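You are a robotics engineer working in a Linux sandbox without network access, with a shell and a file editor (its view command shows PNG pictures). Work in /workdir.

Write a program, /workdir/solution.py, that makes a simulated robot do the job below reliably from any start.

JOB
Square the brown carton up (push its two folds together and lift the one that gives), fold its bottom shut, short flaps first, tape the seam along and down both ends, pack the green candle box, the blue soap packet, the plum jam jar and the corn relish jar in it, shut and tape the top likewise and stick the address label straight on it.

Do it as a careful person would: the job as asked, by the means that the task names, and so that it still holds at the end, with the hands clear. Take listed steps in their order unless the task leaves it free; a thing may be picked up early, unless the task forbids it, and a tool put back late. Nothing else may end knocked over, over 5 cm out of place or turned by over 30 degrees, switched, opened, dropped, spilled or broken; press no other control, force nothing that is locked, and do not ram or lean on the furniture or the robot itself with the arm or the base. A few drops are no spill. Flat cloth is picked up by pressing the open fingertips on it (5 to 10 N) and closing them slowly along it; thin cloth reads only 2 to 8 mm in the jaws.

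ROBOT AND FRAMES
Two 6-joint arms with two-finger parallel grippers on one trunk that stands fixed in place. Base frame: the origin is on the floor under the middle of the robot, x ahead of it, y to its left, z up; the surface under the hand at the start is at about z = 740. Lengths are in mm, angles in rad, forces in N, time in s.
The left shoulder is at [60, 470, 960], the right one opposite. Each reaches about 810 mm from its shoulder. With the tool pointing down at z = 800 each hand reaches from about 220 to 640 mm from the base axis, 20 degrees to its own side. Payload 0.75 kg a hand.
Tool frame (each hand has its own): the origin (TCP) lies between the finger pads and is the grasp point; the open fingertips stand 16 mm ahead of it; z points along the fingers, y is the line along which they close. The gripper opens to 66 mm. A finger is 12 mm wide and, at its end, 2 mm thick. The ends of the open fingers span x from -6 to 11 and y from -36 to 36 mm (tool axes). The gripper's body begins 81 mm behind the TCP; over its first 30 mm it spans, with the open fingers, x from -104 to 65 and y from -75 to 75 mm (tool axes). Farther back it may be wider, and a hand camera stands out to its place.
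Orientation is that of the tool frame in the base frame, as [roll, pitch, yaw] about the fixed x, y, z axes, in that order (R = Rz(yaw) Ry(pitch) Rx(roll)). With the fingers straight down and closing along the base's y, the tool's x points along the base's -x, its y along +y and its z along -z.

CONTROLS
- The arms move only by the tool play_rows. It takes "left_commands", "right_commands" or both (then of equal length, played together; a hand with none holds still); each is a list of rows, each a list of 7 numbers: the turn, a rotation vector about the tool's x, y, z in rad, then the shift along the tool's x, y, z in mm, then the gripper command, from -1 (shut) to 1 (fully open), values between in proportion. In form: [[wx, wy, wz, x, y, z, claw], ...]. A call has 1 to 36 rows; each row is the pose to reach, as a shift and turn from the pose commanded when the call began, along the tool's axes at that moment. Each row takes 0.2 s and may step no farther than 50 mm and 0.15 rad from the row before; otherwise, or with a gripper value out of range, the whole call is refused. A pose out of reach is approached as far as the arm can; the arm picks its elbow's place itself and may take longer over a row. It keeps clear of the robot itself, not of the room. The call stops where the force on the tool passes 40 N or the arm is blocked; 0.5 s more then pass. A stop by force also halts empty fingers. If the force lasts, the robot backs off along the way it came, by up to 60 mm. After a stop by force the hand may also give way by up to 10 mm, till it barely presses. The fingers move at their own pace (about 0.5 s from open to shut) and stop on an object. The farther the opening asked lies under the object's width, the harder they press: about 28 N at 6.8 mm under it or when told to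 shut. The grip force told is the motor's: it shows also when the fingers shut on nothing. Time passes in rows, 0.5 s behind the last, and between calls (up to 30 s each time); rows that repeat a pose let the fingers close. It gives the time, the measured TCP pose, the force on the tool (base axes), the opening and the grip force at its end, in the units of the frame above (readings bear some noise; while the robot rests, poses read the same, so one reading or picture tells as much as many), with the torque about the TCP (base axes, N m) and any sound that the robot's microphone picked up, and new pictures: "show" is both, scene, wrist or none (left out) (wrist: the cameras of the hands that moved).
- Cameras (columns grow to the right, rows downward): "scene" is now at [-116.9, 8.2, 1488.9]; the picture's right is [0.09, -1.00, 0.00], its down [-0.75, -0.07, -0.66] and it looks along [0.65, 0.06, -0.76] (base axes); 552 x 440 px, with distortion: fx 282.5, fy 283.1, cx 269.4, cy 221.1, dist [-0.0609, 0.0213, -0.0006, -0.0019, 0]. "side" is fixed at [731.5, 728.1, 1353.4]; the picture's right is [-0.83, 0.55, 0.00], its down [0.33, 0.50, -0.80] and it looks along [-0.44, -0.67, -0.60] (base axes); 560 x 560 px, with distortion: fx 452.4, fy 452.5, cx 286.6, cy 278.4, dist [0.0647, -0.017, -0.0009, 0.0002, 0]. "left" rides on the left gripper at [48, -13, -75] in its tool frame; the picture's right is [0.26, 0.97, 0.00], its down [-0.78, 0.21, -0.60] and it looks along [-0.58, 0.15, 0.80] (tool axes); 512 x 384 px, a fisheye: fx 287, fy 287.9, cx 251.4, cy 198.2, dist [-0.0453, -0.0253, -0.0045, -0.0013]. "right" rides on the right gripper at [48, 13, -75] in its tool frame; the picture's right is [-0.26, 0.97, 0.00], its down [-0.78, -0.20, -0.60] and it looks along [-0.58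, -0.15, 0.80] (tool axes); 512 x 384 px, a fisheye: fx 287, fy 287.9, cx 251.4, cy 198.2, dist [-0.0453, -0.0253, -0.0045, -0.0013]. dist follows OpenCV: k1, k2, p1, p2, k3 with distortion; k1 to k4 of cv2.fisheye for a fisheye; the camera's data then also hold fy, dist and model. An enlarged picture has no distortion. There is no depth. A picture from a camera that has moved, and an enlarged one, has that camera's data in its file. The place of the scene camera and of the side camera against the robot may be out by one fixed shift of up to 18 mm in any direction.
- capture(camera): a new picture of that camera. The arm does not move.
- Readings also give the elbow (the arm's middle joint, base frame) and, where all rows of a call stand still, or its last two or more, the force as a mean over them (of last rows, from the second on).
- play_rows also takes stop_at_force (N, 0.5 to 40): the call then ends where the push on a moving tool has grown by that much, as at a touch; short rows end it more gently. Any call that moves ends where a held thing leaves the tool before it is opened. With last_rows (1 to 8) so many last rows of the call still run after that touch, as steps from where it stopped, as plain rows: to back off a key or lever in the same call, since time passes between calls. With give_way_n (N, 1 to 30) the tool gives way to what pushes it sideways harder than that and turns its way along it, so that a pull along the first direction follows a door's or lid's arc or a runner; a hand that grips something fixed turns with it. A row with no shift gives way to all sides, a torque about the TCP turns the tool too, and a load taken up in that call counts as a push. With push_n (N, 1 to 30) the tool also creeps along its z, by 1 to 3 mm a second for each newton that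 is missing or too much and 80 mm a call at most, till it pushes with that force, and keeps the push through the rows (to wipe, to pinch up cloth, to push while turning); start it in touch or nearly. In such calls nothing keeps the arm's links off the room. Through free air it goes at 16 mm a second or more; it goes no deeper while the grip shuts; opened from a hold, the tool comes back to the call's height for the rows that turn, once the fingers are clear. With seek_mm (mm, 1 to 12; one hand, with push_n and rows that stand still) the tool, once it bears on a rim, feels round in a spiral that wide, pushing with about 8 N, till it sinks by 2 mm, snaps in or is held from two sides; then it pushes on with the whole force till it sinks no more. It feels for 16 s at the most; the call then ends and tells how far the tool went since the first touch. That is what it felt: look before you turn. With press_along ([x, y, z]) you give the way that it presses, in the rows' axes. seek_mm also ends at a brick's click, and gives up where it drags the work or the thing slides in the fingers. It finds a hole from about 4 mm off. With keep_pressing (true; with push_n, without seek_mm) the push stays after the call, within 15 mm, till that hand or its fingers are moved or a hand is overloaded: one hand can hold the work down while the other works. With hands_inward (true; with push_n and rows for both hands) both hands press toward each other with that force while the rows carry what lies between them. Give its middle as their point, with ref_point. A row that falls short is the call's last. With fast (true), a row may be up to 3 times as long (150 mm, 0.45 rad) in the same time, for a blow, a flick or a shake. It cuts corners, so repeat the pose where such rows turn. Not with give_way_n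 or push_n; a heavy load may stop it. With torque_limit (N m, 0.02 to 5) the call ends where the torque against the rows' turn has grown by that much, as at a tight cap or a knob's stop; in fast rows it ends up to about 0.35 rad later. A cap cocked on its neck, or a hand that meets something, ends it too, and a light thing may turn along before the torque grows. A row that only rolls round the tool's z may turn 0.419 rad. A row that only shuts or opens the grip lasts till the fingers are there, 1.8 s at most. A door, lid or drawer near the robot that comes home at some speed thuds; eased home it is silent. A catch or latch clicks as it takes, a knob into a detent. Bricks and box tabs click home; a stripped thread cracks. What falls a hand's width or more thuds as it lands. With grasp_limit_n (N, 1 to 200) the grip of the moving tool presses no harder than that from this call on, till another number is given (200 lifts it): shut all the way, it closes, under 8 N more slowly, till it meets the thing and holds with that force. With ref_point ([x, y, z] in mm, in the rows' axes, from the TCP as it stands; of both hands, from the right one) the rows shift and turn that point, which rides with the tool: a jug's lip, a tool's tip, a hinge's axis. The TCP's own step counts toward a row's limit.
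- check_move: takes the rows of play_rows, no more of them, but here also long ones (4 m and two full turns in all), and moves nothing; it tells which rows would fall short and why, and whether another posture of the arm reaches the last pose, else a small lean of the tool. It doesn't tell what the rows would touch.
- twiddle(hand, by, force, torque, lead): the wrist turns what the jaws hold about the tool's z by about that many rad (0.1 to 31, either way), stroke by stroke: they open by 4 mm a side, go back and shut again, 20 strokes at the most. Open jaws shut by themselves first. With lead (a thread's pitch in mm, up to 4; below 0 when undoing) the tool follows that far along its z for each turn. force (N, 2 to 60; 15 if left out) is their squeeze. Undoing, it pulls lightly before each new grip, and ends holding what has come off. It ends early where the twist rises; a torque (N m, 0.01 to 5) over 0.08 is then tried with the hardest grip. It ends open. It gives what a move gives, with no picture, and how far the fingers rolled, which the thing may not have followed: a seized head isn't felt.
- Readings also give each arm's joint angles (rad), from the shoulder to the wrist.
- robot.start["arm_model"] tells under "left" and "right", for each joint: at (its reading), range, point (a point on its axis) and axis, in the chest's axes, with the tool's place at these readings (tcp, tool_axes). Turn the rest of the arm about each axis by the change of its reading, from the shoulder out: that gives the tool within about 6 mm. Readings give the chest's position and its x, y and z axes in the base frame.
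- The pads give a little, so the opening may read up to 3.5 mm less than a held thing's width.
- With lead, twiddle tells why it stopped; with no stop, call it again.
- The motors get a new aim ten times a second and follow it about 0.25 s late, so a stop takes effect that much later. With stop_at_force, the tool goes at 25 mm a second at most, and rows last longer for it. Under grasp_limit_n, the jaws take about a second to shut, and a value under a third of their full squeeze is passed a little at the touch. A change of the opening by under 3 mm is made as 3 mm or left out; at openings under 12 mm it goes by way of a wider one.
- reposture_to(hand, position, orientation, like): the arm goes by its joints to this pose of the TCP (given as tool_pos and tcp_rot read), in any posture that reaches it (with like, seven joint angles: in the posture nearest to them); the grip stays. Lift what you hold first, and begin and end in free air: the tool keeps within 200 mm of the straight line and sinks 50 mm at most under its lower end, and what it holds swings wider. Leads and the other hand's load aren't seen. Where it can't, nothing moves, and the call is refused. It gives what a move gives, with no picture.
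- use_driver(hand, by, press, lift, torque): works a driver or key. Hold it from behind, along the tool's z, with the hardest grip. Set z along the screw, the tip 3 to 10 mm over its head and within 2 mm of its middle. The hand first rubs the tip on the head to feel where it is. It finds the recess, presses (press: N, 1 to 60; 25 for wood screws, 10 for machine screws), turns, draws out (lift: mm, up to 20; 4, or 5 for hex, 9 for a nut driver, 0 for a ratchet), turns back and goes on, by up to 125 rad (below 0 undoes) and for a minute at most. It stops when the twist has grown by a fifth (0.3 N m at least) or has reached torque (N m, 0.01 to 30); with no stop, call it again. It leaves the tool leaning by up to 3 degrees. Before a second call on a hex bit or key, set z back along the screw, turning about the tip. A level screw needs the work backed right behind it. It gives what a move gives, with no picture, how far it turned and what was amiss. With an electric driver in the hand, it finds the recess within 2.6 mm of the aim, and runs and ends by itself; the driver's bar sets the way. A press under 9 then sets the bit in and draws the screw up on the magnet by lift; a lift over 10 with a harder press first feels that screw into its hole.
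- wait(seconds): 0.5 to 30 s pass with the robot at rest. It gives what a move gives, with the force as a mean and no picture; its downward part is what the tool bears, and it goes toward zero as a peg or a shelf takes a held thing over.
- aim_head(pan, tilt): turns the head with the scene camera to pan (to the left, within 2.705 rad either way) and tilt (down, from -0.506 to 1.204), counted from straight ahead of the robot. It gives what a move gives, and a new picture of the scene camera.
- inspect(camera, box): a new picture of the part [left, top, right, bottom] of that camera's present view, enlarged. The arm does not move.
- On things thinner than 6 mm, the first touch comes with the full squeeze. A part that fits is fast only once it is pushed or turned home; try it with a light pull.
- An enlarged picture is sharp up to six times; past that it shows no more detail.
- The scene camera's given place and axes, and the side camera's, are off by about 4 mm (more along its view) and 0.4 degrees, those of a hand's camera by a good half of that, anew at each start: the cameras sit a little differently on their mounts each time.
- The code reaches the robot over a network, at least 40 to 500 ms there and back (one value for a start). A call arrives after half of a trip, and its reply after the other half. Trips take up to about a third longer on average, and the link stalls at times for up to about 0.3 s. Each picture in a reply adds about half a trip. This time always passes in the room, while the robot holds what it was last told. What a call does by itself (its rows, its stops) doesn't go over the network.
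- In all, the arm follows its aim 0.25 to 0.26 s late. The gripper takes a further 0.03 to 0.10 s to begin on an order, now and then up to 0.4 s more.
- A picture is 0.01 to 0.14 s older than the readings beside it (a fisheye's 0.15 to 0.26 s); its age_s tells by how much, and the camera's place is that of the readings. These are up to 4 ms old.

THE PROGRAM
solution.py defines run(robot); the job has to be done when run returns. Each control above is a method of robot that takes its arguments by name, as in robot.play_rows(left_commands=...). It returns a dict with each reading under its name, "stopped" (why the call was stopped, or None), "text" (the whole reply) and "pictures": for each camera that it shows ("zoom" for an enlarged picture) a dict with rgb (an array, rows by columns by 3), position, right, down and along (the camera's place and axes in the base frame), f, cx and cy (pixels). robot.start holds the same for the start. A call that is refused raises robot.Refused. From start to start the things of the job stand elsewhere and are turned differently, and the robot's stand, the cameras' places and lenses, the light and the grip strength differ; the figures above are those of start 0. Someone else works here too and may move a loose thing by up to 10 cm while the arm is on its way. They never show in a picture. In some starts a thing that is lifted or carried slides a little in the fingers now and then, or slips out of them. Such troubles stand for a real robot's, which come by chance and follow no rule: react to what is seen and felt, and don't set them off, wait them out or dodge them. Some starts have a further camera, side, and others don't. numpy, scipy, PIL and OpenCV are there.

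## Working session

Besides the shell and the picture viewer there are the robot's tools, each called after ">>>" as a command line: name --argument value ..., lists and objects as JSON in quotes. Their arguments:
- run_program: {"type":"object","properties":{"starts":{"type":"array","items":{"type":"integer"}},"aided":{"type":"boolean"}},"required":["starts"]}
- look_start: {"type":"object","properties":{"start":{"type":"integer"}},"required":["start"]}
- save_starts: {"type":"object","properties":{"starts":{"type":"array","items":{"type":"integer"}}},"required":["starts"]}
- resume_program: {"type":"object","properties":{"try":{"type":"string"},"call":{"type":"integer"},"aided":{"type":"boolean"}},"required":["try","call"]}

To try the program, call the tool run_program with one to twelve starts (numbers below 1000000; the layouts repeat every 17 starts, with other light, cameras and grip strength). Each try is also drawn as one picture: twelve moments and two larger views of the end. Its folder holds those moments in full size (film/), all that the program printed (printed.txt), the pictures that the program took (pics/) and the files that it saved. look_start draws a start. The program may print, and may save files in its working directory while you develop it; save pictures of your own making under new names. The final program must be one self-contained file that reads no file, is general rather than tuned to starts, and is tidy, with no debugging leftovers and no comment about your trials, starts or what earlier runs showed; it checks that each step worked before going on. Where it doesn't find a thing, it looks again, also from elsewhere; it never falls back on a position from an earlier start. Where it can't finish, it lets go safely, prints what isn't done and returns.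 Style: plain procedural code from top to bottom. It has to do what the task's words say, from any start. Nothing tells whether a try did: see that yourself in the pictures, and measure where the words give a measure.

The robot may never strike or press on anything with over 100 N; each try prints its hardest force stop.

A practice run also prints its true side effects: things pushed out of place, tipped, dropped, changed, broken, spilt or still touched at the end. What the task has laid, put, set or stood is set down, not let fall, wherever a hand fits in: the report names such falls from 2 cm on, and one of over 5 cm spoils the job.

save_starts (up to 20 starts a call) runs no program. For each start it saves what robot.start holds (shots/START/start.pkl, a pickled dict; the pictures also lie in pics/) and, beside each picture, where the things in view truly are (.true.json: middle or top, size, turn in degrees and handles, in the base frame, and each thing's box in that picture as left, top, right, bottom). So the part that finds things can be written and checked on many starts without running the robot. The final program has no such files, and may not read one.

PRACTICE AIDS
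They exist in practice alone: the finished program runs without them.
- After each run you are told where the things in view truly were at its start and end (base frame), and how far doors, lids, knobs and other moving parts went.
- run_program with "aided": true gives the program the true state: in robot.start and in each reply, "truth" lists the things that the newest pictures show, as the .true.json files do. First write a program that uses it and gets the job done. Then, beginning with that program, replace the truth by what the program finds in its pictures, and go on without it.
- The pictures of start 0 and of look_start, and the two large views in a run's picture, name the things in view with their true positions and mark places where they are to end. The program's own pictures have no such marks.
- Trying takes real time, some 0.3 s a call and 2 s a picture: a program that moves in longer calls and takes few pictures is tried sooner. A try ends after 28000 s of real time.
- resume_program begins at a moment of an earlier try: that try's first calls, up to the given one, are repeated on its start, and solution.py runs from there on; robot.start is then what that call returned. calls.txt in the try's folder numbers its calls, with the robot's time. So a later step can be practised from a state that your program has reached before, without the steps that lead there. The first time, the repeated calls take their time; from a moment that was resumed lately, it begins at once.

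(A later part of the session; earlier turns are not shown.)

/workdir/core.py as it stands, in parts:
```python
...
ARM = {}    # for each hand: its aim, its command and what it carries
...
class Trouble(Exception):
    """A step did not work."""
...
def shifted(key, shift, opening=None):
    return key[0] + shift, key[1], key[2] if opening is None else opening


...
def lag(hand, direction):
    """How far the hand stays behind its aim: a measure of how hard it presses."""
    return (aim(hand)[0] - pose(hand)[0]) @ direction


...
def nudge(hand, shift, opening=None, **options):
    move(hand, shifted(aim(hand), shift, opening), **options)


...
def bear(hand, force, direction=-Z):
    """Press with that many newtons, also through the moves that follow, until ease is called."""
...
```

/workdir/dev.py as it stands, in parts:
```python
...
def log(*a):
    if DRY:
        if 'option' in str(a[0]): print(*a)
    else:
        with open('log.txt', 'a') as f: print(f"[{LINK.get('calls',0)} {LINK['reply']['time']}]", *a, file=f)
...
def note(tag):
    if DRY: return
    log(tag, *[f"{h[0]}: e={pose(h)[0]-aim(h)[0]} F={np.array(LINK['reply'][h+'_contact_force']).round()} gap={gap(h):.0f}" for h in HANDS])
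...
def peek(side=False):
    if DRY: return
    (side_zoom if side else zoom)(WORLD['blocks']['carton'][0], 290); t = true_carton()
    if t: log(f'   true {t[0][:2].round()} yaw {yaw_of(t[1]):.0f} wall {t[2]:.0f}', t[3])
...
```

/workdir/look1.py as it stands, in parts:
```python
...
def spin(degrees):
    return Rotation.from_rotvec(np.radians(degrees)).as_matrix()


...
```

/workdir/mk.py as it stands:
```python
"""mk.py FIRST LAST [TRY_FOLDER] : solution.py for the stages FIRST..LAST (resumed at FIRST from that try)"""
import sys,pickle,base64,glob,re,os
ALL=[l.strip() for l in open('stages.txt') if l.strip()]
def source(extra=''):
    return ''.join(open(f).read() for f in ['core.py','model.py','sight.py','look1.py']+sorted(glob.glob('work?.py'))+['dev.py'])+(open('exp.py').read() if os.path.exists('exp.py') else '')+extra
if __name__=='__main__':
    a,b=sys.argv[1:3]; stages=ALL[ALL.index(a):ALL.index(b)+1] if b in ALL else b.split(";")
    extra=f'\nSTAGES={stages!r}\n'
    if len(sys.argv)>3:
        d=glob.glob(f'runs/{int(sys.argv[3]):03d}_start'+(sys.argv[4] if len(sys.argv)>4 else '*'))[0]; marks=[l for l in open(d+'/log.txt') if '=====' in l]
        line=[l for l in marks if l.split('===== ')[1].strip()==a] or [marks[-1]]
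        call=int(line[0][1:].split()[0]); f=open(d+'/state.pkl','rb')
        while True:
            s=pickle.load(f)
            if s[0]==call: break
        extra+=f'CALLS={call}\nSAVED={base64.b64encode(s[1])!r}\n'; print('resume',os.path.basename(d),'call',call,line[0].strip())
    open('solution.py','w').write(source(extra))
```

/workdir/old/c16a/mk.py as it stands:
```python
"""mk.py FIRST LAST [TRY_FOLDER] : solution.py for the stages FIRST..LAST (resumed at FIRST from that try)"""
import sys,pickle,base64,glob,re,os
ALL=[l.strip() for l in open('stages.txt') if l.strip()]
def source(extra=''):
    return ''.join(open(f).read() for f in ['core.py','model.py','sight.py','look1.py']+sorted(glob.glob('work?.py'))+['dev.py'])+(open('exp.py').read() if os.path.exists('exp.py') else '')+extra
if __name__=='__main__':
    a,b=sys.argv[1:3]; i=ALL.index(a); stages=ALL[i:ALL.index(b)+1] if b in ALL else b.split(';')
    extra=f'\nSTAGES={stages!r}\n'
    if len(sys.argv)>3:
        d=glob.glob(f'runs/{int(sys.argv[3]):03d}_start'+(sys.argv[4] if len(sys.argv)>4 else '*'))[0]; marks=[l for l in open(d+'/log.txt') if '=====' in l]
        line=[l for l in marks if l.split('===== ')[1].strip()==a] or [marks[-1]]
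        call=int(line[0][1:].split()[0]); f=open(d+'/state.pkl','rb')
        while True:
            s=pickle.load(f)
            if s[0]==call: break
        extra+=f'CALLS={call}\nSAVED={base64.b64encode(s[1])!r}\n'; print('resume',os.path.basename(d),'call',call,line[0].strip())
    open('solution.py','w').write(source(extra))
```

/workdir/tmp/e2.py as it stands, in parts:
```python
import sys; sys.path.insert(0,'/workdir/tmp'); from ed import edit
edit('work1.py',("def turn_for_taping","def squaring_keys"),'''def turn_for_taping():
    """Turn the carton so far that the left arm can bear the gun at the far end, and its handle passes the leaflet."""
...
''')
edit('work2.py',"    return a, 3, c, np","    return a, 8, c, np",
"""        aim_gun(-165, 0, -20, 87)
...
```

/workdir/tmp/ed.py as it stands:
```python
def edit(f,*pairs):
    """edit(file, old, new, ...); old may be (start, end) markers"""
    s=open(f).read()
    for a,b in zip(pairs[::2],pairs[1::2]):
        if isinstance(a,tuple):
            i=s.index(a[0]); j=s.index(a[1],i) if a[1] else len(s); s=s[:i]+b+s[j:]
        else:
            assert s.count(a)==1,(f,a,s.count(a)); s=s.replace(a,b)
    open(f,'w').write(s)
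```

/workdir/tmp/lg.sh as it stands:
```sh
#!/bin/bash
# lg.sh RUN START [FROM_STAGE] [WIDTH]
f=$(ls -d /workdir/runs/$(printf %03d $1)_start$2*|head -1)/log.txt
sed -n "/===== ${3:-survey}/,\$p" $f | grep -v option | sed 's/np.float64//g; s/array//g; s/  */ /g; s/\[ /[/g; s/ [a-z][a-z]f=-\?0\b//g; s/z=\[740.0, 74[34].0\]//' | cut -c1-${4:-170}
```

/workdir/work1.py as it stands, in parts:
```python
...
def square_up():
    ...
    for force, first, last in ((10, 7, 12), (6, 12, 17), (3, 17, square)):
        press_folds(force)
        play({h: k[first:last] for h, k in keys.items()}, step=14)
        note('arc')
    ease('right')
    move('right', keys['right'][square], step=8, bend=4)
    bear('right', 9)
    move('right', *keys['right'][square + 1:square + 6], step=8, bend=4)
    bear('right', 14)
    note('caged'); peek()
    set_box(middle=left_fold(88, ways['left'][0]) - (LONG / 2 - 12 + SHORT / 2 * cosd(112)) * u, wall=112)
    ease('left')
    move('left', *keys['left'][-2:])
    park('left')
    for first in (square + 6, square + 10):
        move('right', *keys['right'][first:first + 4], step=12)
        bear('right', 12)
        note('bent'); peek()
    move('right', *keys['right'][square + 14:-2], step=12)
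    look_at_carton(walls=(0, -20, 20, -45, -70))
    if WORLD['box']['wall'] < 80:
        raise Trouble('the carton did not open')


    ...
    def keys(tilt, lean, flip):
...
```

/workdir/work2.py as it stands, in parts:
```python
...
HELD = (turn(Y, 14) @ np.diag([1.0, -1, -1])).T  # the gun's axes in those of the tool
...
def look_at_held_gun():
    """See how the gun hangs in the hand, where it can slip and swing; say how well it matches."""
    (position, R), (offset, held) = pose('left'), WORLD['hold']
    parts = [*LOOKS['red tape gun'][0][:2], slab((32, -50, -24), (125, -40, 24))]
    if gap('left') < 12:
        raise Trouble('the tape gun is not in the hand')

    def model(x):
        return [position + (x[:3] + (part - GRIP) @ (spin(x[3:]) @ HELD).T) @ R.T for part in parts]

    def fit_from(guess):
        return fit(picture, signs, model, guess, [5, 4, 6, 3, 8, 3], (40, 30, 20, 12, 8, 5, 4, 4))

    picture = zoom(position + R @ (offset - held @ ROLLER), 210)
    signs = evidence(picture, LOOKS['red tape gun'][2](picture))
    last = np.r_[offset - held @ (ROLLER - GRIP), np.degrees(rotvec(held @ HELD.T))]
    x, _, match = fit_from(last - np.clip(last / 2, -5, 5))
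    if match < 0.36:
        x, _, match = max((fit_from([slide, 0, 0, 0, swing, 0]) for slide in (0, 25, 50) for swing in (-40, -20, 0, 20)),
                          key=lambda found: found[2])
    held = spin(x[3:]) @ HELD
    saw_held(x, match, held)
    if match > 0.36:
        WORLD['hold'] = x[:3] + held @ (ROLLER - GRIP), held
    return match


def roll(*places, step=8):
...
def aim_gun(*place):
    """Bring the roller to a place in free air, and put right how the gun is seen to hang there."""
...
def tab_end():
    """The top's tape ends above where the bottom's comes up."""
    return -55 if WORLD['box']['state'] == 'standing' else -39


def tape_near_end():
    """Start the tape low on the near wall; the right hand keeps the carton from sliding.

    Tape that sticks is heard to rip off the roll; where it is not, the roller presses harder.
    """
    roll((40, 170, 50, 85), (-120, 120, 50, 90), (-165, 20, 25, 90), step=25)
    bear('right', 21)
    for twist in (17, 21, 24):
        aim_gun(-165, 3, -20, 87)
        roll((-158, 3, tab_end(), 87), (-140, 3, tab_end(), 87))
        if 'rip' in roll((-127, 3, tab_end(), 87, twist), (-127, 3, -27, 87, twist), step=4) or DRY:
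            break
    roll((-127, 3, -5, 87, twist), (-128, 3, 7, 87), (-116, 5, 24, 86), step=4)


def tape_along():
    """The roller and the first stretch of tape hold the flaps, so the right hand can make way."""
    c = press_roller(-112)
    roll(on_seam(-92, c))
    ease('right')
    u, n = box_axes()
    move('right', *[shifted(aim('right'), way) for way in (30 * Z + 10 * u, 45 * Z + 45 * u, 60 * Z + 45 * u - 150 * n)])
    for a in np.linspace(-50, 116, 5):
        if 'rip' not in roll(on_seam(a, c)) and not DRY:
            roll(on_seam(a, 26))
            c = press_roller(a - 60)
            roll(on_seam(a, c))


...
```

```bash
cd /workdir && cat work3.py
```

```text
# --------------------------------------------------- turning over and packing

FLOOR = 2 * CARD + TABLE - RIM['upright']
# Where each good goes: a, b, height over the floor, its tilt as it is let go, the hand's pitch.
PLACES = {'green candle box': (38, -56, 0, 20, 0), 'blue soap packet': (38, -55, 40, 16, 0),
          'plum jam jar': (68, 20, 0, 0, 12), 'corn relish jar': (0, 20, 0, 0, -15)}


def flipping_keys(hand, aside, yaw, way, lead, swing, flip):
    """Two fingertips on one long wall roll the carton over; shut tips (way=0) are its pivot.

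    The tips hold on card only where they meet it nearly square.
    """
    start, first = WORLD['box']['middle'], yaw_of(WORLD['box']['u'])
    keys = []
    for share, angle, height in ((0, 0, 110), (0, 0, 145), (1, 0, 165), (1, 12, 175), (1, 28, 188), (1, 50, 190),
                                 (1, 70, 186), (1, 90, 178), (1, 110, 170), (1, 130, 163), (1, 150, 150),
                                 (1, 168, 128), (1, 183, 104), (1, 183, 72)):
        out = heading(first + share * (yaw - first) + 90 * SIDE[hand])
        point = start + share * (WORLD['station'] + aside * Y - start) + (SHORT / 2 + 3) * out + height * Z
        roll = way * (angle + lead)
        along, slant = turn(out, roll) @ np.cross(out, Z), 12 * cosd(roll) + swing * sind(roll)
        slant += 6 * cosd(roll) * (height < 100)
        keys.append(tips_at(point, axes(-turn(along, slant) @ out, flip * along), OPEN * abs(way)))
    return [shifted(keys[0], SIDE[hand] * out * box_axes()[1]) for out in (35, 8)] + keys


def turning_keys(side, swing, flip):
    R, way = slanting(swing - 90 * side, 50, flip), 85 * np.radians(yaw_of(WORLD['box']['u']) - STATION_YAW + 2)
    return [tips_at(at(85 * side, side * (SHORT / 2 + 9 + b), c), R, 0)
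            for b, c in ((30, 20), (15, -22), (-way, -22), (25, -10))]


def turn_back():
    """Push the long walls near opposite ends, until the right hand can meet its wall square."""
    keys = approach({h: lambda h=h: [turning_keys(SIDE[h], swing, flip) for swing in (0, -20) for flip in (1, -1)]
                     for h in HANDS}, look_at_carton)
    play({h: k[1:] for h, k in keys.items()}, step=7)
    set_box(u=heading(STATION_YAW))
    look_at_carton()


def turn_over():
    def options(hand, *place):
        ways = [(way, lead, swing) for lead in (15, 32) for swing in (6, -6) for way in (1, -1)]
        return [flipping_keys(hand, *place, *way, flip) for way in (ways if hand == 'right' else [(0, 0, 0)])
                for flip in (1, -1)]

    plan = max([(aside, yaw) for aside in (0, 25, 50) for yaw in (24, 12, 0)],
               key=lambda plan: sum(rate(h, options(h, *plan))[0] for h in HANDS))
    log('   option', plan)
    keys = approach({h: lambda h=h: options(h, *plan) for h in HANDS}, look_at_carton)
    n = box_axes()[1]
    inward = {h: -SIDE[h] * n for h in HANDS}
    play({h: k[1:2] for h, k in keys.items()}, step=15)
    before = {h: lag(h, inward[h]) for h in HANDS}
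    for _ in range(8):
        play({h: [shifted(aim(h), 4 * inward[h])] for h in HANDS})
        if sum(lag(h, inward[h]) - before[h] for h in HANDS) > 7 or DRY:
            break
    else:
        raise Trouble('the carton is not between the hands')
    fix = {h: n * ((pose(h)[0] - k[2][0]) @ n) for h, k in keys.items()}
    for h in HANDS:
        ARM[h]['force'] = 8 * inward[h]
    play({h: [shifted(k[2], fix[h])] * 2 for h, k in keys.items()})
    log(fix); note('clamped')
    for a, b in ((3, 4), (4, 10), (10, 16)):
        across = unit((keys['left'][b - 1][0] - keys['right'][b - 1][0]) * [1, 1, 0])
        for h in HANDS:
            inward[h] = -SIDE[h] * across
            ARM[h]['force'] = 8 * inward[h]
        play({h: [shifted(key, fix[h]) for key in k[a:b]] for h, k in keys.items()}, step=8, bend=5)
        note(f'key {b}'); peek()
    ease(*HANDS)
    play({h: [shifted(aim(h), -12 * inward[h]), shifted(aim(h), -45 * inward[h] + 30 * Z)] for h in HANDS}, step=8)
    set_box(state='upright', folds=[0, 0, 0, 0], wall=180 - WORLD['box']['wall'],
            middle=WORLD['station'] + plan[0] * Y, u=heading(plan[1]))
    look_at_carton()


def spreading_keys(side, swing, flip):
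    """The shut fingers lay a long flap outward from inside; it springs half way back."""
    R = slanting(swing - 90 * side, 30, flip)
    keys = [tips_at(on_long_flap(side, 0, 62, fold) - side * box_axes()[1] * 9 * cosd(fold), R, 0)
            for fold in (22, 10, 0, -15, -30, -45, -60, -75, -82)]
    return [shifted(keys[0], 70 * Z), *keys, shifted(keys[-1], 110 * Z)]


def spread_flaps():
    keys = approach({h: lambda h=h: [spreading_keys(SIDE[h], swing, flip) for swing in (0, 25, -25) for flip in (1, -1)]
                     for h in HANDS}, look_at_carton, ('carton',))
    play({h: k[1:-1] for h, k in keys.items()}, step=9)
    note('spread'); peek()
    play({h: k[-1:] for h, k in keys.items()}, step=14)
    set_box(folds=[-40, 0, -40, 0])
    look_at_carton()
    park('right')


def grip_on(name, yaw, pitch):
    """The key that has a good between the open jaws, with the camera's side toward yaw."""
    centre, height = WORLD['things'][name][0], GOODS[name][2]
    return tips_at(centre + (height / 2 - 6 - 0.57 * height) * Z, leaning(heading(yaw), pitch), OPEN)


def grips_on(name, pitch):
    yaws = range(0, 360, 30) if 'jar' in name else WORLD['things'][name][1] + np.array([0, 180])
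    return [grip_on(name, yaw, pitch) for yaw in yaws]


def take(name, options):
    keys = grip(name, options, GOODS[name][1])
    position, R, _ = keys[1]
    centre, half, turned = WORLD['blocks'].pop(name)
    ARM['left']['load'] = np.array([[*R.T @ (centre + s * (half[0] - half[1]) * turned[:, 0] - position),
                                     np.hypot(half[1], half[2])] for s in (1, -1)])
    return keys


def let_go(opening):
    ARM['left']['load'] = WORLD['held'] = None
    jaws('left', opening)


def room_at(name, point, low_keys):
    """How far a good at this point is from the carton's station and from the left hand at these keys."""
    half, turned = np.array(GOODS[name]) / 2, turn(Z, WORLD['things'][name][1])
    balls = hand_balls(0)
    station = block(WORLD['station'] + 10 * Y, [LONG + 80, SHORT + 80, 400], turn(Z, STATION_YAW))
    return min(distance_to_block(point, station) - half[0],
               *[(distance_to_block(p + balls[:, :3] @ R.T, (point, half, turned)) - balls[:, 3]).min()
                 for p, R, _ in low_keys])


def free_place(name, low_keys):
    """The nearest place out of the way among the other things, and how high a good is lifted to it."""
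    start, radius = WORLD['things'][name][0], np.hypot(*GOODS[name][:2]) / 2 - 8 * ('jar' in name)
    front = min(WORLD['things'][good][0][0] for good in GOODS)
    gun = WORLD['things']['red tape gun'][0]
    found = []
    for x in np.arange(max(front, 240), gun[0], 15):
        for y in np.arange(start[1], gun[1] + 160, 15):
            place = np.array([x, y, start[2]])
            room = np.min([distance_to_block(np.linspace(start, place, 12), other) - radius
                           for key, other in WORLD['blocks'].items() if key != name], 0)
            lift = 7 if room.min() >= min(12, room[0]) else 85
            cost = (np.linalg.norm(place - start) + lift + 20 * max(0, 35 - room_at(name, place, low_keys))
                    + 20 * max(0, 35 - room[-1]))
            found.append((cost, place, lift))
    return min(found, key=lambda f: f[0])[1:]


def clear_goods():
    """Set those goods aside that stand where the carton is made up."""
    low_keys = [flipping_keys('left', 15, yaw, 0, 0, 0, 1)[-1] for yaw in (24, 34)]
    if WORLD['box']['wall'] < 60:
        low_keys += fold_path('left', [2], fold_ways()['left'])[1:3]
    for name in sorted(GOODS, key=lambda name: -WORLD['things'][name][0][1]):
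        if room_at(name, WORLD['things'][name][0], low_keys) > 8:
            continue

        def options():
            place, lift = free_place(name, low_keys)
            way = place - WORLD['things'][name][0]
            return [[shifted(k, 70 * Z), k, shifted(k, lift * Z, 0), (k[0] + way + lift * Z, turn(Z, swing) @ k[1], 0),
                     (k[0] + way, turn(Z, swing) @ k[1], 0)]
                    for swing in (0, 50) for pitch in (0, 12, -12) for k in grips_on(name, pitch)]

        keys = take(name, options)
        centre, yaw = WORLD['things'][name]
        place = centre + keys[-1][0] - keys[1][0]
        log('   option: slide', name, centre[:2], place[:2], (keys[2][0] - keys[1][0])[2], [round(room_at(name, p, low_keys)) for p in (centre, place)])
        move('left', *keys[2:], step=12)
        let_go(OPEN)
        set_thing(name, [*place[:2], yaw + angle_between(keys[1][1], keys[-1][1])])
        nudge('left', 80 * Z)


def packing_keys(name, offset):
    """Boxes go in tilted, so that the hand keeps off the back flap."""
    a, b, c, tilt, pitch = PLACES[name]
    u = WORLD['box']['u']
    keys = []
    for inward, up, least in ((1, 185, 20), (1, 110, 10), (0.5, 50, 0), (0.3, 6, 0), (0, 0, 0)):
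        R = turn(u, -max(tilt, least)) @ leaning(u, pitch)
        rise = GOODS[name][2] / 2 * cosd(tilt) + GOODS[name][1] / 2 * sind(tilt) + 4
        keys.append((at(a, b + inward * 1.6 * tilt, FLOOR + c + rise + up) + R @ offset, R, 0))
    return keys


def pack(name):
    keys = take(name, lambda: [[shifted(k, 70 * Z), k, shifted(k, 110 * Z, 0)]
                               for k in grips_on(name, PLACES[name][4])])
    note('gripped')
    offset = keys[1][1].T @ (keys[1][0] - WORLD['things'][name][0])
    move('left', keys[2], step=20)
    keys = approach({'left': lambda: [packing_keys(name, offset)]}, look_at_carton)['left']
    try:
        move('left', *keys[1:3], step=16)
        settle('left')
        move('left', *keys[3:], step=7)
    except Trouble as trouble:
        print(f'{name}: {trouble}')
    note('placed'); peek()
    if (pose('left')[0] - keys[-1][0])[2] > (27 if gap('left') > 20 else 60):
        raise Trouble(f'the {name} has not gone into its place')
    let_go(min(OPEN, GOODS[name][1] + 14))
    withdraw('left', 35, step=10)
    move('left', *[shifted(k, 0, aim('left')[2]) for k in keys[1::-1]], step=20)
    see_goods()
```

```bash
cd /workdir && bash tmp/lg.sh 97 79 tape_near_end 150 | head -75
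```

```text
[219 373.9] ===== tape_near_end()
[220 380.1] roller [-160. 24. 9.] lag [2, 0, 17] F [-5, -6, 5] 21.7 
[227 385.8] held [6. -4. -1. -4. 4. 1.] m 0.64 roller [-168. 18. -23.] err c [-8. 5. -5.] h [-7. 2. -6.]
[230 387.8] held [7. -3. -0. -4. 3. 1.] m 0.73 roller [-164. 1. -22.] err c [-8. 4. -7.] h [-7. 1. -8.]
[231 390.2] roller [-141. 3. -55.] lag [1, 0, 0] F [4, 7, 6] 21.7 
[232 390.2] !! ['heard: rip']
[232 393.0] roller [-93. 7. -18.] lag [11, -5, 0] F [6, 0, 8] 25.1 heard: rip
[233 396.9] roller [-115. 5. 26.] lag [0, -1, -1] F [4, 5, 4] 21.7 
[233 396.9] ===== tape_along()
[234 396.9] look [369. 1.] yaw 44 wall 89 m 0.81 err [-6. -1. 0. 1.] bbf=90 fbf=90 lbf=92 rbf=91
[236 398.0] held [11. -4. -5. -5. -3. 1.] m 0.79 roller [-113. -11. 23.] err c [-9. 7. -6.] h [-8. 5. -6.]
[238 399.2] held [12. -3. -4. -4. -3. 0.] m 0.70 roller [-114. 8. 26.] err c [-9. 6. -5.] h [-8. 4. -6.]
[239 400.2] roller [-112. 8. 22.] lag [1, 0, 0] F [-1, 2, 1] 21.7 
[240 401.1] roller [-112. 8. 17.] lag [1, 0, 1] F [0, 1, 2] 21.7 
[241 401.9] roller [-112. 9. 13.] lag [1, 0, 1] F [0, 1, 1] 21.7 
[242 402.7] roller [-112. 9. 10.] lag [1, 0, 0] F [1, 2, 1] 21.7 
[243 403.5] roller [-112. 8. 8.] lag [2, -1, -2] F [0, 1, 0] 21.7 
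[244 404.3] roller [-112. 7. 8.] lag [1, -1, -6] F [1, 1, -2] 21.7 
[245 404.3] !! ['heard: snap, rip']
[245 405.1] roller [-112. 6. 8.] lag [1, -2, -10] F [1, 0, -4] 21.7 heard: snap, rip
[246 406.0] roller [-113. 5. 8.] lag [1, -2, -14] F [1, 0, -6] 21.7 
[247 406.8] roller [-114. 4. 7.] lag [1, -3, -17] F [1, 1, -8] 21.7 
[248 407.6] roller [-114. 3. 7.] lag [1, -3, -21] F [1, 2, -10] 21.7 
[249 407.6] !! ['heard: rip']
[249 409.1] roller [-94. 4. 7.] lag [0, -4, -22] F [4, 5, -2] 21.7 heard: rip
[251 412.1] !! ['heard: rip']
[251 413.9] roller [-51. 4. 7.] lag [0, -5, -22] F [3, 5, -3] 21.7 heard: rip
[252 413.9] !! ['heard: rip']
[252 415.7] roller [-10. 3. 8.] lag [1, -5, -22] F [3, 5, -2] 21.7 heard: rip
[253 415.7] !! ['heard: rip']
[253 417.6] roller [30. 4. 8.] lag [1, -4, -22] F [2, 5, -4] 21.7 heard: rip
[254 417.6] !! ['heard: rip']
[254 419.4] roller [73. 3. 8.] lag [1, -4, -22] F [1, 6, -3] 21.7 heard: rip
[255 419.4] !! ['heard: rip']
[255 421.2] roller [116. 1. 8.] lag [1, -3, -22] F [1, -3, -8] 21.7 heard: rip
[255 421.2] ===== tape_far_end()
[256 421.2] look [377. 3.] yaw 46 wall 88 m 0.80 err [-2. -2. 2. -0.] bbf=90 fbf=90 lbf=96 rbf=93
[258 427.9] look [378. 4.] yaw 46 wall 89 m 0.79 err [-2. -1. 2. -0.] bbf=90 fbf=90 lbf=96 rbf=93
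[262 433.6] roller [122. 1. 34.] lag [1, -2, -4] F [0, 0, 8] 21.7 
[263 439.5] roller [152. -1. 24.] lag [-2, 2, -4] F [3, -4, 2] 21.7 
[264 439.5] held [5. -1. -4. 1. -6. 2.] m 0.48 roller [161. -12. 13.] err c [-3. 2. -2.] h [-3. 5. 0.]
[268 442.3] held [2. -0. -2. 0. -5. 1.] m 0.42 roller [154. -0. 12.] err c [1. 2. -2.] h [-0. 3. -2.]
[269 442.3] !! ['heard: rip']
[269 445.1] roller [120. -2. 10.] lag [-3, 0, -9] F [-3, 4, 3] 21.7 heard: rip
[270 446.0] roller [120. -2. 10.] lag [-3, 0, -9] F [-2, 4, 3] 21.7 
[271 446.0] !! ['heard: rip, rip']
[271 449.6] roller [121. -3. 6.] lag [-4, 0, -10] F [-4, 5, 2] 21.7 heard: rip, rip
[272 450.4] roller [121. -3. 6.] lag [-4, 0, -10] F [-3, 5, 3] 21.7 
[273 450.4] !! ['heard: rip, rip']
[273 454.0] roller [120. -4. 0.] lag [-3, 1, -10] F [-3, 5, 1] 22.0 heard: rip, rip
[274 454.8] roller [120. -4. 0.] lag [-3, 1, -10] F [-3, 4, 2] 22.0 
[275 454.8] !! ['heard: rip, rip']
[275 458.6] roller [121. -4. -5.] lag [-4, 0, -11] F [-3, 5, 2] 22.6 heard: rip, rip
[276 459.4] roller [121. -3. -5.] lag [-4, 0, -11] F [-4, 4, 2] 22.6 
[277 459.4] !! ['heard: rip, rip']
[277 463.0] roller [120. -4. -13.] lag [-4, 0, -11] F [-4, 5, 2] 23.2 heard: rip, rip
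[278 463.8] roller [120. -4. -13.] lag [-3, 0, -11] F [-3, 4, 2] 23.2 
[279 466.2] roller [120. -7. -37.] lag [-4, 3, -14] F [1, -4, -7] 25.4 
[280 466.2] !! ['heard: rip, rip']
[280 473.3] roller [165. 1. 24.] lag [1, 0, 2] F [-1, 1, 8] 21.7 heard: rip, rip
[281 476.9] roller [149. 1. 14.] lag [2, 0, 3] F [3, -5, 3] 21.7 
[282 476.9] held [3. 2. -1. 1. -5. 1.] m 0.47 roller [149. -0. 9.] err c [1. -0. -4.] h [1. 2. -3.]
[285 479.0] held [2. 2. -1. 1. -5. 1.] m 0.45 roller [153. 0. 9.] err c [3. -1. -3.] h [3. 2. -3.]
[286 481.9] roller [120. -2. 7.] lag [-3, 0, -6] F [-2, 5, 3] 21.7 
[287 482.8] roller [120. -3. 7.] lag [-2, 0, -7] F [-3, 3, 5] 21.7 
[288 486.4] roller [121. -3. 3.] lag [-4, -1, -8] F [-3, 4, 2] 21.7 
[289 487.2] roller [121. -3. 3.] lag [-4, -1, -8] F [-3, 5, 3] 21.7 
[290 490.8] roller [121. -4. -2.] lag [-4, 0, -9] F [-3, 5, 2] 22.0 
[291 491.6] roller [121. -4. -2.] lag [-4, 0, -9] F [-4, 5, 1] 22.0 
[292 495.3] roller [121. -4. -9.] lag [-4, 0, -9] F [-3, 5, 3] 22.6 
[293 496.1] roller [121. -4. -9.] lag [-4, 0, -9] F [-2, 6, 2] 22.6 
[294 499.7] roller [121. -4. -15.] lag [-4, 0, -9] F [-3, 4, 2] 22.9 
[295 500.5] roller [121. -4. -15.] lag [-4, 0, -9] F [-3, 4, 2] 22.9 
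[296 502.9] roller [120. -6. -39.] lag [-4, 2, -12] F [2, -4, -7] 25.4 
[297 509.8] roller [166. 0. 23.] lag [0, 0, 3] F [-1, 1, 7] 21.7 
```

```bash
cd /workdir && cat > tmp/snp.py <<'EOF'
import sys,re,glob
for run in map(int,sys.argv[1:]):
  for d in sorted(glob.glob(f'/workdir/runs/{run:03d}_start*')):
    start=int(d.split('start')[1]); L=open(d+'/log.txt').read().split('\n')
    for i,l in enumerate(L):
        if '===== tape_near_end' in l:
            j=[k for k in range(i,len(L)) if '===== tape_far_end' in L[k] or 'TROUBLE' in L[k]][0]
            a=[k for k in range(i,j) if '===== tape_along' in L[k]]
            if not a: continue
            fin=[m for m in L[i:] if '   tape [' in m]
            pr=[m for m in L[i:a[0]] if '  roller' in m][-2]
            h=[m for m in L[i:a[0]] if ' held' in m][-1]; h2=[m for m in L[a[0]:] if ' held' in m][0]
            print(run,start,'up' if '#' in l else 'st',re.sub(' +',' ',fin[0].split('tape')[1])[:14] if fin else '','|',re.sub(' +',' ',pr.split('roller')[1]),'|', 'SNAP' if any('snap' in m for m in L[i:j]) else '', re.sub(' +',' ',h.split('err c')[1].split('h')[0]), re.sub(' +',' ',[m for m in L[i:a[0]] if '  roller' in m][-1].split(']')[-1])[5:])
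EOF
python3 tmp/snp.py 97 94
```

```text
97 51 st  [17. 17. 17.  |  [-87. 5. -16.] lag [9, -2, 0] F [4, 0, 8] 25.3 heard: rip, rip |   [ -3. 1. -13.]   
97 51 up  [13. 13. 12.  |  [-86. 4. -14.] lag [8, -2, -2] F [5, 2, 9] 25.3 heard: rip |   [ -2. 3. -13.]   
97 68 st  [21. 20. 19.  |  [-90. 6. -18.] lag [9, -3, 1] F [5, 1, 8] 25.2 heard: rip, rip |   [ -4. 3. -14.]   heard: rip
97 68 up  [15. 14. 14.  |  [-89. 7. -15.] lag [9, -5, -2] F [6, 1, 8] 24.8 heard: rip |   [ -3. 5. -13.]   heard: rip
97 72 st  [18. 19. 18.  |  [-92. 4. -17.] lag [10, -2, 1] F [5, 1, 8] 25.0 heard: rip, rip |   [-6. 6. -5.]   heard: rip
97 72 up  [14. 14. 12.  |  [-91. 8. -15.] lag [11, -5, -1] F [7, 1, 8] 24.7 heard: rip |   [-4. 7. -7.]   
97 74 st  [20. 19. 20.  |  [-96. 5. -19.] lag [11, -3, 1] F [6, -1, 9] 24.6 heard: rip, rip |   [-10. 4. -3.]   heard: rip
97 74 up  [14. 15. 12.  |  [-95. 6. -14.] lag [11, -6, -3] F [9, 3, 8] 24.6 heard: rip |   [-8. 5. -7.]   heard: rip
97 75 st  [19. 19. 19.  |  [-92. 6. -15.] lag [10, -2, -2] F [6, 0, 8] 24.6 heard: rip, rip |   [ -4. 3. -10.]   heard: rip
97 75 up  [14. 15. 13.  |  [-91. 5. -13.] lag [10, -4, -3] F [5, 0, 8] 24.9 heard: rip, rip |   [ -4. 3. -10.]   heard: rip
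97 78 st  [22. 4. -0. 1 |  [-79. 5. -18.] lag [14, -2, 5] F [7, 1, 9] 28.2  |   [-17. 21. 32.]   
97 78 st  [19. 3. -0. 1 |  [-95. 6. -19.] lag [12, -4, 2] F [6, -1, 9] 24.9 heard: rip | SNAP  [-7. 3. -6.]   
97 78 st  [14. 0. 0. 12 |  [-93. 8. -20.] lag [12, -4, 3] F [6, 0, 9] 24.9 heard: rip | SNAP  [-6. 3. -7.]   Traceback (most recent call last):
  File "/workdir/tmp/snp.py", line 12, in <module>
    h=[m for m in L[i:a[0]] if ' held' in m][-1]; h2=[m for m in L[a[0]:] if ' held' in m][0]
                                                     ~~~~~~~~~~~~~~~~~~~~~~~~~~~~~~~~~~~~~^^^
IndexError: list index out of range
```

```bash
cd /workdir && sed -i "s/; h2=.*//" tmp/snp.py && python3 tmp/snp.py 97 96 95 94 93 92 91 90 2>&1| tail -n +14 | sed 's/  */ /g'
```

```text
97 78 st | [-90. 9. -17.] lag [8, -5, 0] F [5, 0, 8] 24.9 heard: rip | [-5. 3. -8.] 
97 79 st [ 0. -0. 1. 8 | [-93. 7. -18.] lag [11, -5, 0] F [6, 0, 8] 25.1 heard: rip | SNAP [-8. 4. -7.] 
97 80 st [17. 16. 17. | [-96. 7. -18.] lag [13, -5, 0] F [6, 0, 9] 24.4 heard: rip, rip | [-1. 7. -5.] heard: rip
97 81 st [19. 20. 19. | [-93. 4. -15.] lag [11, -2, -2] F [6, 0, 8] 25.4 heard: rip, rip | [-7. 1. -3.] heard: rip
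97 81 up [14. 15. 14. | [-92. 6. -17.] lag [12, -3, 1] F [5, -1, 7] 25.0 heard: rip | [ -7. 2. -11.] heard: rip
97 83 st [20. 21. 20. | [-94. 4. -20.] lag [11, -2, 3] F [6, 0, 9] 25.0 heard: rip, rip | [ 2. -1. -6.] heard: rip
97 83 up [16. 14. 15. | [-96. 7. -15.] lag [12, -4, -1] F [6, 0, 9] 24.8 heard: rip | [ 2. -3. -9.] heard: rip
97 84 st [17. 17. 17. | [-90. 6. -16.] lag [10, -3, 0] F [5, 0, 9] 25.3 heard: rip | [ -3. 0. -12.] heard: rip, rip
97 84 up [18. 18. 17. | [-91. 6. -16.] lag [12, -3, -1] F [6, -1, 8] 25.0 heard: rip | [ -5. 2. -11.] heard: rip
97 84 up [16. 16. 14. | [-92. 5. -17.] lag [12, -3, 0] F [6, 1, 8] 25.0 heard: rip | [ -4. 1. -12.] heard: rip, rip
94 51 st [20. 20. 19. | [-83. 4. -17.] lag [8, -2, 1] F [4, 1, 8] 25.6 heard: rip | [ -9. 4. -12.] heard: rip
94 52 st [18. 19. 18. | [-90. 4. -17.] lag [10, -2, 2] F [6, 0, 8] 25.0 heard: rip, rip | [ 3. 0. -7.] heard: rip
94 52 up [15. 16. 14. | [-92. 7. -16.] lag [11, -5, 1] F [6, 1, 9] 25.0 heard: rip | [ 3. -1. -8.] heard: rip
94 53 st [22. 22. 22. | [-94. 4. -17.] lag [11, -2, 0] F [5, 0, 9] 24.8 heard: rip, rip | [ 2. 4. -8.] heard: rip
94 53 up [16. 16. 14. | [-92. 7. -17.] lag [11, -5, 0] F [7, 1, 8] 24.6 heard: rip | [ 3. 4. -9.] 
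94 54 st [17. 17. 16. | [-91. 5. -21.] lag [10, -2, 4] F [5, -1, 9] 25.0 heard: rip, rip | [ 1. 3. -6.] heard: rip
94 54 up [14. 14. 13. | [-91. 5. -15.] lag [9, -4, -2] F [3, 0, 8] 24.6 heard: rip | [ 1. 3. -6.] heard: rip
94 56 st [13. 12. 12. | [-92. 8. -13.] lag [11, -5, 0] F [5, -1, 8] 25.1 heard: rip, rip | [ 4. -1. -4.] heard: rip
94 56 up [11. 11. 10. | [-91. 6. -11.] lag [9, -5, -3] F [7, 4, 8] 25.0 heard: rip | [ 4. -1. -4.] heard: rip
94 57 st [19. 17. 17. | [-91. 5. -18.] lag [9, -1, 2] F [5, 0, 9] 24.8 heard: rip, rip | [-7. 3. -8.] heard: rip
94 57 up [13. 15. 14. | [-93. 6. -14.] lag [11, -3, -2] F [6, 1, 7] 24.5 heard: rip, rip | [ -6. 3. -12.] heard: rip
94 59 st [20. 20. 20. | [-92. 4. -17.] lag [10, -2, 0] F [6, 1, 9] 25.2 heard: rip, rip | [ 1. -0. -7.] heard: rip
94 59 up [22. 22. 21. | [-93. 7. -16.] lag [13, -4, -1] F [7, 3, 8] 24.6 heard: rip | [ 0. 2. -7.] 
94 60 st [21. 21. 22. | [-94. 6. -20.] lag [11, -3, 2] F [6, 0, 9] 24.8 heard: rip, rip | [-4. 2. -8.] heard: rip
94 60 up [15. 15. 15. | [-94. 6. -16.] lag [13, -4, -1] F [5, -1, 8] 24.6 heard: rip | [-4. 1. -9.] 
94 61 st [22. 21. 22. | [-96. 6. -19.] lag [12, -3, 2] F [6, 1, 9] 24.8 heard: rip, rip | [-8. 4. -3.] heard: rip
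94 61 up [12. 12. 14. | [-94. 8. -17.] lag [12, -5, 0] F [7, 1, 10] 24.6 heard: rip | [ -7. 4. -10.] 
94 65 st [19. 18. 16. | [-93. 5. -16.] lag [11, -3, 0] F [6, -1, 9] 25.1 heard: rip, rip | [ 3. 2. -9.] heard: rip
94 65 up [16. 15. 14. | [-90. 6. -16.] lag [9, -5, -1] F [5, 0, 8] 25.1 heard: rip | [ 2. 5. -3.] heard: rip
94 66 st [21. 21. 21. | [-96. 4. -17.] lag [13, -2, 0] F [6, -1, 9] 24.6 heard: rip, rip | [ 2. -3. -8.] heard: rip
94 66 up [14. 13. 12. | [-95. 7. -14.] lag [13, -6, -3] F [9, 3, 8] 24.6 heard: rip | [ 2. -5. -12.] heard: rip
93 36 st [23. 23. 22. | [-86. 2. -18.] lag [7, -2, 3] F [4, 0, 9] 25.8 heard: rip | [ 2. 4. -7.] heard: rip
93 36 up | [-88. 1. -15.] lag [10, -2, -1] F [4, 2, 10] 25.8 heard: rip | [ 1. 5. -6.] 
93 38 st [20. 21. 20. | [-92. 3. -17.] lag [10, -4, 1] F [5, -1, 8] 25.1 heard: rip, rip | [-5. 7. -5.] heard: rip
93 38 up [20. 20. 19. | [-94. 1. -14.] lag [12, -2, -3] F [7, 4, 8] 24.8 heard: rip | [-6. 9. -3.] 
93 39 st [15. 13. 12. | [-93. 4. -17.] lag [10, -4, 3] F [4, -1, 9] 24.9 heard: rip | [-1. 2. -2.] heard: rip
93 41 st [19. 18. 19. | [-92. 2. -18.] lag [8, -2, 1] F [6, 0, 9] 25.0 heard: rip, rip | [ -2. 1. -11.] heard: rip
93 41 up [20. 19. 19. | [-96. 1. -14.] lag [13, -3, -3] F [7, 3, 9] 24.4 heard: rip, rip | [-4. 1. -9.] heard: rip
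93 43 st [24. 23. 23. | [-92. 1. -17.] lag [11, -1, 0] F [6, 1, 9] 24.9 heard: rip, rip | [ -3. 1. -12.] heard: rip, rip
93 43 up | [-94. -0. -16.] lag [12, -1, -2] F [6, 0, 8] 24.6 heard: rip | [-6. 3. -9.] 
93 44 st [18. 18. 19. | [-92. 4. -21.] lag [10, -3, 4] F [5, -2, 8] 25.2 heard: rip, rip | [-7. 4. -5.] heard: rip
93 44 up | [-93. 1. -16.] lag [12, -2, 0] F [7, 4, 9] 24.6 heard: rip | [-8. 3. -7.] 
93 45 st [16. 14. 15. | [-75. 5. -19.] lag [8, -3, 7] F [4, 0, 8] 27.4 heard: rip | SNAP [-6. 8. -3.] heard: rip
93 45 st [16. 16. 16. | [-84. 3. -16.] lag [8, -3, 1] F [4, -1, 10] 26.0 heard: rip | [ -3. 3. -11.] heard: rip
93 46 st [16. 15. 15. | [-88. 1. -17.] lag [8, -2, 1] F [5, 0, 10] 25.1 heard: rip, rip | [-1. 8. -9.] heard: rip
93 46 up [14. 14. 14. | [-92. 2. -19.] lag [12, -3, 2] F [5, 0, 9] 24.6 heard: rip | [-2. 10. -5.] heard: rip
93 46 up [14. 14. 13. | [-92. 4. -16.] lag [11, -5, -1] F [7, 2, 8] 24.6 heard: rip | [-1. 10. -6.] heard: rip
93 47 st [21. 22. 22. | [-94. 3. -17.] lag [13, -4, 0] F [6, -1, 9] 24.0 heard: rip, rip | [-6. 4. -7.] heard: rip
93 47 up | [-95. -2. -17.] lag [13, 0, 0] F [8, 2, 10] 24.7 heard: rip | [-8. 3. -4.] heard: rip
93 48 st [20. 19. 20. | [-91. -0. -20.] lag [9, 0, 4] F [5, 1, 8] 25.1 heard: rip | [ 2. 6. -5.] heard: rip
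93 48 up | [-91. 1. -15.] lag [10, -2, 0] F [6, -2, 8] 25.0 heard: rip | [ 2. 5. -3.] heard: rip
93 49 st [21. 20. 20. | [-92. 2. -17.] lag [11, -2, 0] F [5, 1, 8] 24.9 heard: rip, rip | [ 2. -2. -3.] heard: rip
93 49 up [21. 21. 21. | [-94. -2. -15.] lag [12, 0, -1] F [7, 5, 9] 24.9 heard: rip | [ 3. -1. -3.] heard: rip
93 50 st [16. 15. 15. | [-96. 2. -13.] lag [12, -4, -2] F [5, -1, 9] 24.5 heard: rip | [ 2. -3. -2.] heard: rip
93 50 up [18. 18. 17. | [-96. -0. -13.] lag [12, -2, -3] F [8, 3, 9] 24.5 heard: rip | [ 1. -4. -1.] heard: rip
91 19 st | [-86. 2. -17.] lag [6, -2, 1] F [4, 0, 9] 25.4 heard: rip, rip | SNAP [ 1. 6. -5.] heard: rip
91 25 st | [-89. 3. -16.] lag [9, -3, 0] F [5, 1, 8] 25.4 heard: rip, rip | SNAP [ 1. 3. -8.] heard: rip
91 27 st [ 4. 4. 4. 11 | [-90. -0. -16.] lag [9, -2, -1] F [4, 0, 9] 25.5 heard: rip, rip | [-7. 3. -3.] heard: rip
91 27 up | [-90. 0. -18.] lag [10, -1, 1] F [5, 3, 8] 25.5 heard: rip | SNAP [-9. 3. -5.] 
91 28 st [ 4. 4. 3. 11 | [-92. 3. -18.] lag [11, -5, 1] F [5, -1, 9] 25.1 heard: rip, rip | SNAP [ -8. 4. -10.] heard: rip
91 28 st [ 4. 4. 3. 11 | [-90. 2. -20.] lag [8, -2, 3] F [5, -1, 9] 25.3 heard: rip, rip | [ -8. 4. -10.] heard: rip
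91 28 st [4. 6. 5. 9. | [-91. 1. -18.] lag [10, -2, 1] F [5, 0, 9] 25.2 heard: rip, rip | [-8. 4. -9.] heard: rip
91 28 st [6. 6. 6. 9. | [-91. 2. -18.] lag [11, -3, 2] F [5, 0, 10] 25.1 heard: rip, rip | [ -7. 4. -10.] heard: rip
91 33 st [ 1. 0. 1. 10 | [-92. 1. -19.] lag [10, -2, 3] F [5, 0, 9] 24.9 heard: rip, rip | SNAP [-7. 2. -9.] heard: rip
91 33 st [ 2. 1. 1. 11 | [-92. 2. -17.] lag [10, -3, 1] F [5, -1, 8] 24.9 heard: rip | [ -5. -0. -10.] heard: rip
91 33 st | [-91. 3. -19.] lag [10, -3, 3] F [5, -1, 9] 24.9 heard: rip, rip | [ -5. 1. -12.] heard: rip
91 33 st | [-89. -2. -14.] lag [10, -2, -2] F [6, -1, 9] 24.9 heard: rip, rip | SNAP [-6. 1. -8.] heard: rip
90 17 st [10. 11. 10. | [-89. 3. -18.] lag [6, -3, 0] F [4, 1, 7] 25.3 heard: rip | [-3. 5. -9.] heard: rip
90 17 up [10. 11. 11. | [-90. 0. -14.] lag [7, -2, -3] F [5, 2, 9] 25.3 heard: rip | [-3. 4. -9.] heard: rip
90 19 st [12. 12. 11. | [-91. 2. -18.] lag [7, -2, 0] F [4, 0, 9] 25.4 heard: rip | [ 0. 12. -1.] heard: rip
90 20 st [11. 11. 11. | [-98. 1. -18.] lag [13, -3, 0] F [6, 0, 8] 24.5 heard: rip, rip | [-1. 5. -2.] heard: rip
90 25 st [12. 12. 11. | [-94. 1. -19.] lag [11, -2, 1] F [5, 0, 8] 25.2 heard: rip | [-1. 6. -3.] heard: rip
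90 27 st | [-93. 4. -18.] lag [10, -5, 0] F [5, 0, 9] 25.1 heard: rip, rip | [-8. 3. -5.] heard: rip
90 33 st [10. 11. 12. | [-96. 2. -16.] lag [10, -4, -2] F [5, 0, 9] 24.4 heard: rip, rip | SNAP [-8. 2. -8.] heard: rip
```

```bash
cd /workdir && cat > tmp/e1.py <<'EOF'
import sys; sys.path.insert(0,'tmp')
from ed import edit
edit('work1.py', """    bear('right', 14)
    note('caged'); peek()
""", """    bear('right', 14)
    note('caged'); peek()
    if lag('right', -Z) < -15:
        raise Trouble('the carton has sunk back')
    if lag('right', -Z) > 22:  # the outer fingertip has stayed on top
        keys['right'] = [shifted(key, 24 * Z) for key in keys['right']]
        ARM['right']['force'] = -10 * Z
        nudge('right', 24 * Z, step=6)
        bear('right', 14)
""")
edit('work2.py', ("    x, _, match = fit_from(last - np.clip", "    held = spin(x[3:]) @ HELD"),
"""    x, _, match = fit_from(last - np.clip(last / 2, -5, 5))
    slipped = max((fit_from([slide, 0, out, 0, swing, 0]) for slide in (0, 25, 50) for out in (0, 25)
                   for swing in (-40, -20, 0, 20)), key=lambda found: found[2] - np.linalg.norm(found[0][:3]) / 300)
    if match < 0.36 or slipped[2] > match + 0.17:
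        x, _, match = slipped
""",
("def tape_near_end", "def tape_along"),
'''def tape_near_end():
    """Dab the tape onto the near wall from below; the right hand keeps the carton from sliding.

    The jaws press the roller on hard enough only while they are being wound up.
    """
    roll((40, 170, 50, 85), (-120, 120, 50, 90), (-165, 20, 25, 90), step=25)
    bear('right', 21)
    aim_gun(-165, 3, -20, 87)
    roll((-158, 3, tab_end(), 87), (-140, 3, tab_end(), 87))
    for c in range(tab_end(), -5, 15):
        roll((-137, 3, c, 87, 2), (-127, 3, c, 87, 17), (-127, 3, c + 8, 87, 18), step=4)
    roll((-128, 3, 7, 87), (-116, 5, 24, 86), step=4)


''')
EOF
python3 tmp/e1.py; python3 mk.py 'tape_near_end()' 'tape_near_end();tape_along();tape_far_end();put_gun_back();log(seam_taped())' 97 79
```

```text
resume 097_start79 call 219 [219 373.9] ===== tape_near_end()
```

>>> resume_program --try "097_start79" --call 219 --aided true

```text
start 79: the program ran to its end; ended at 527 s after 89 calls; force stops 0; side effects: none; picture: runs/098_start79/film.png
truly, at the start (base frame, mm): brown carton middle [322.0, 52.0, 742.0], turned -80.0 degrees; green candle box middle [359.0, 437.0, 760.0], turned -92.0 degrees; brown carton inside top [278.0, 45.0, 828.0], turned -80.0 degrees; blue soap packet middle [363.0, 340.0, 755.0], turned -1.0 degrees; plum jam jar middle [282.0, 440.0, 773.0], turned -179.0 degrees; corn relish jar middle [273.0, 312.0, 773.0], turned -25.0 degrees; address label middle [407.0, -308.0, 815.0], turned -123.0 degrees; red tape gun middle [517.0, 445.0, 769.0], turned -100.0 degrees; brown carton front bottom flap middle [229.0, 37.0, 742.0], turned to 0.0 degrees (shut 90.0, open 0.0); brown carton left wall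 middle [316.0, 87.0, 749.0], turned to 2.0 degrees (shut 90.0, open 0.0); brown carton left bottom flap middle [227.0, 72.0, 749.0], turned to 0.0 degrees (shut 90.0, open 0.0); brown carton back wall middle [351.0, -115.0, 752.0], turned to 178.0 degrees (shut 90.0, open 0.0); brown carton back bottom flap middle [258.0, -131.0, 752.0], turned to 0.0 degrees (shut 90.0, open 0.0); brown carton right wall middle [356.0, -150.0, 745.0], turned to 2.0 degrees (shut 90.0, open 0.0); brown carton front top flap middle [414.0, 68.0, 742.0], turned to 0.0 degrees (shut 90.0, open 0.0); brown carton right bottom flap middle [268.0, -165.0, 745.0], turned to -0.0 degrees (shut 90.0, open 0.0)
truly, at the end (base frame, mm): brown carton middle [323.0, 66.0, 876.0], turned -133.0 degrees; green candle box middle [359.0, 437.0, 760.0], turned -92.0 degrees; brown carton inside top [386.0, 7.0, 921.0], turned -133.0 degrees; blue soap packet middle [363.0, 340.0, 755.0], turned -1.0 degrees; plum jam jar middle [282.0, 440.0, 773.0], turned -179.0 degrees; corn relish jar middle [273.0, 312.0, 773.0], turned -25.0 degrees; address label middle [407.0, -308.0, 815.0], turned -123.0 degrees; label feeder middle [429.0, -322.0, 777.0], turned -123.0 degrees; red tape gun middle [516.0, 448.0, 769.0], turned -100.0 degrees
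truly, parts that move: brown carton front bottom flap turns from 90 (shut) to 0 (open) degrees: 0 at the start, -0.6 to 90.6 on the way, 90.4 at the end; brown carton left wall turns from 90 (shut) to 0 (open) degrees: 2 at the start, 2 to 135 on the way, 88.8 at the end; brown carton left bottom flap turns from 90 (shut) to 0 (open) degrees: 0 at the start, 0 to 172 on the way, 93.6 at the end; brown carton back wall turns from 90 (shut) to 0 (open) degrees: 178 at the start, 45 to 178 on the way, 91.2 at the end; brown carton back bottom flap turns from 90 (shut) to 0 (open) degrees: 0 at the start, -12.5 to 90.3 on the way, 89.9 at the end; brown carton right wall turns from 90 (shut) to 0 (open) degrees: 2 at the start, 2 to 135 on the way, 88.8 at the end; brown carton front top flap turns from 90 (shut) to 0 (open) degrees: 0 at the start, 0 to 2.1 on the way, 0.9 at the end; brown carton right bottom flap turns from 90 (shut) to 0 (open) degrees: -0 at the start, -0 to 172 on the way, 91.8 at the end
done 526.8
```

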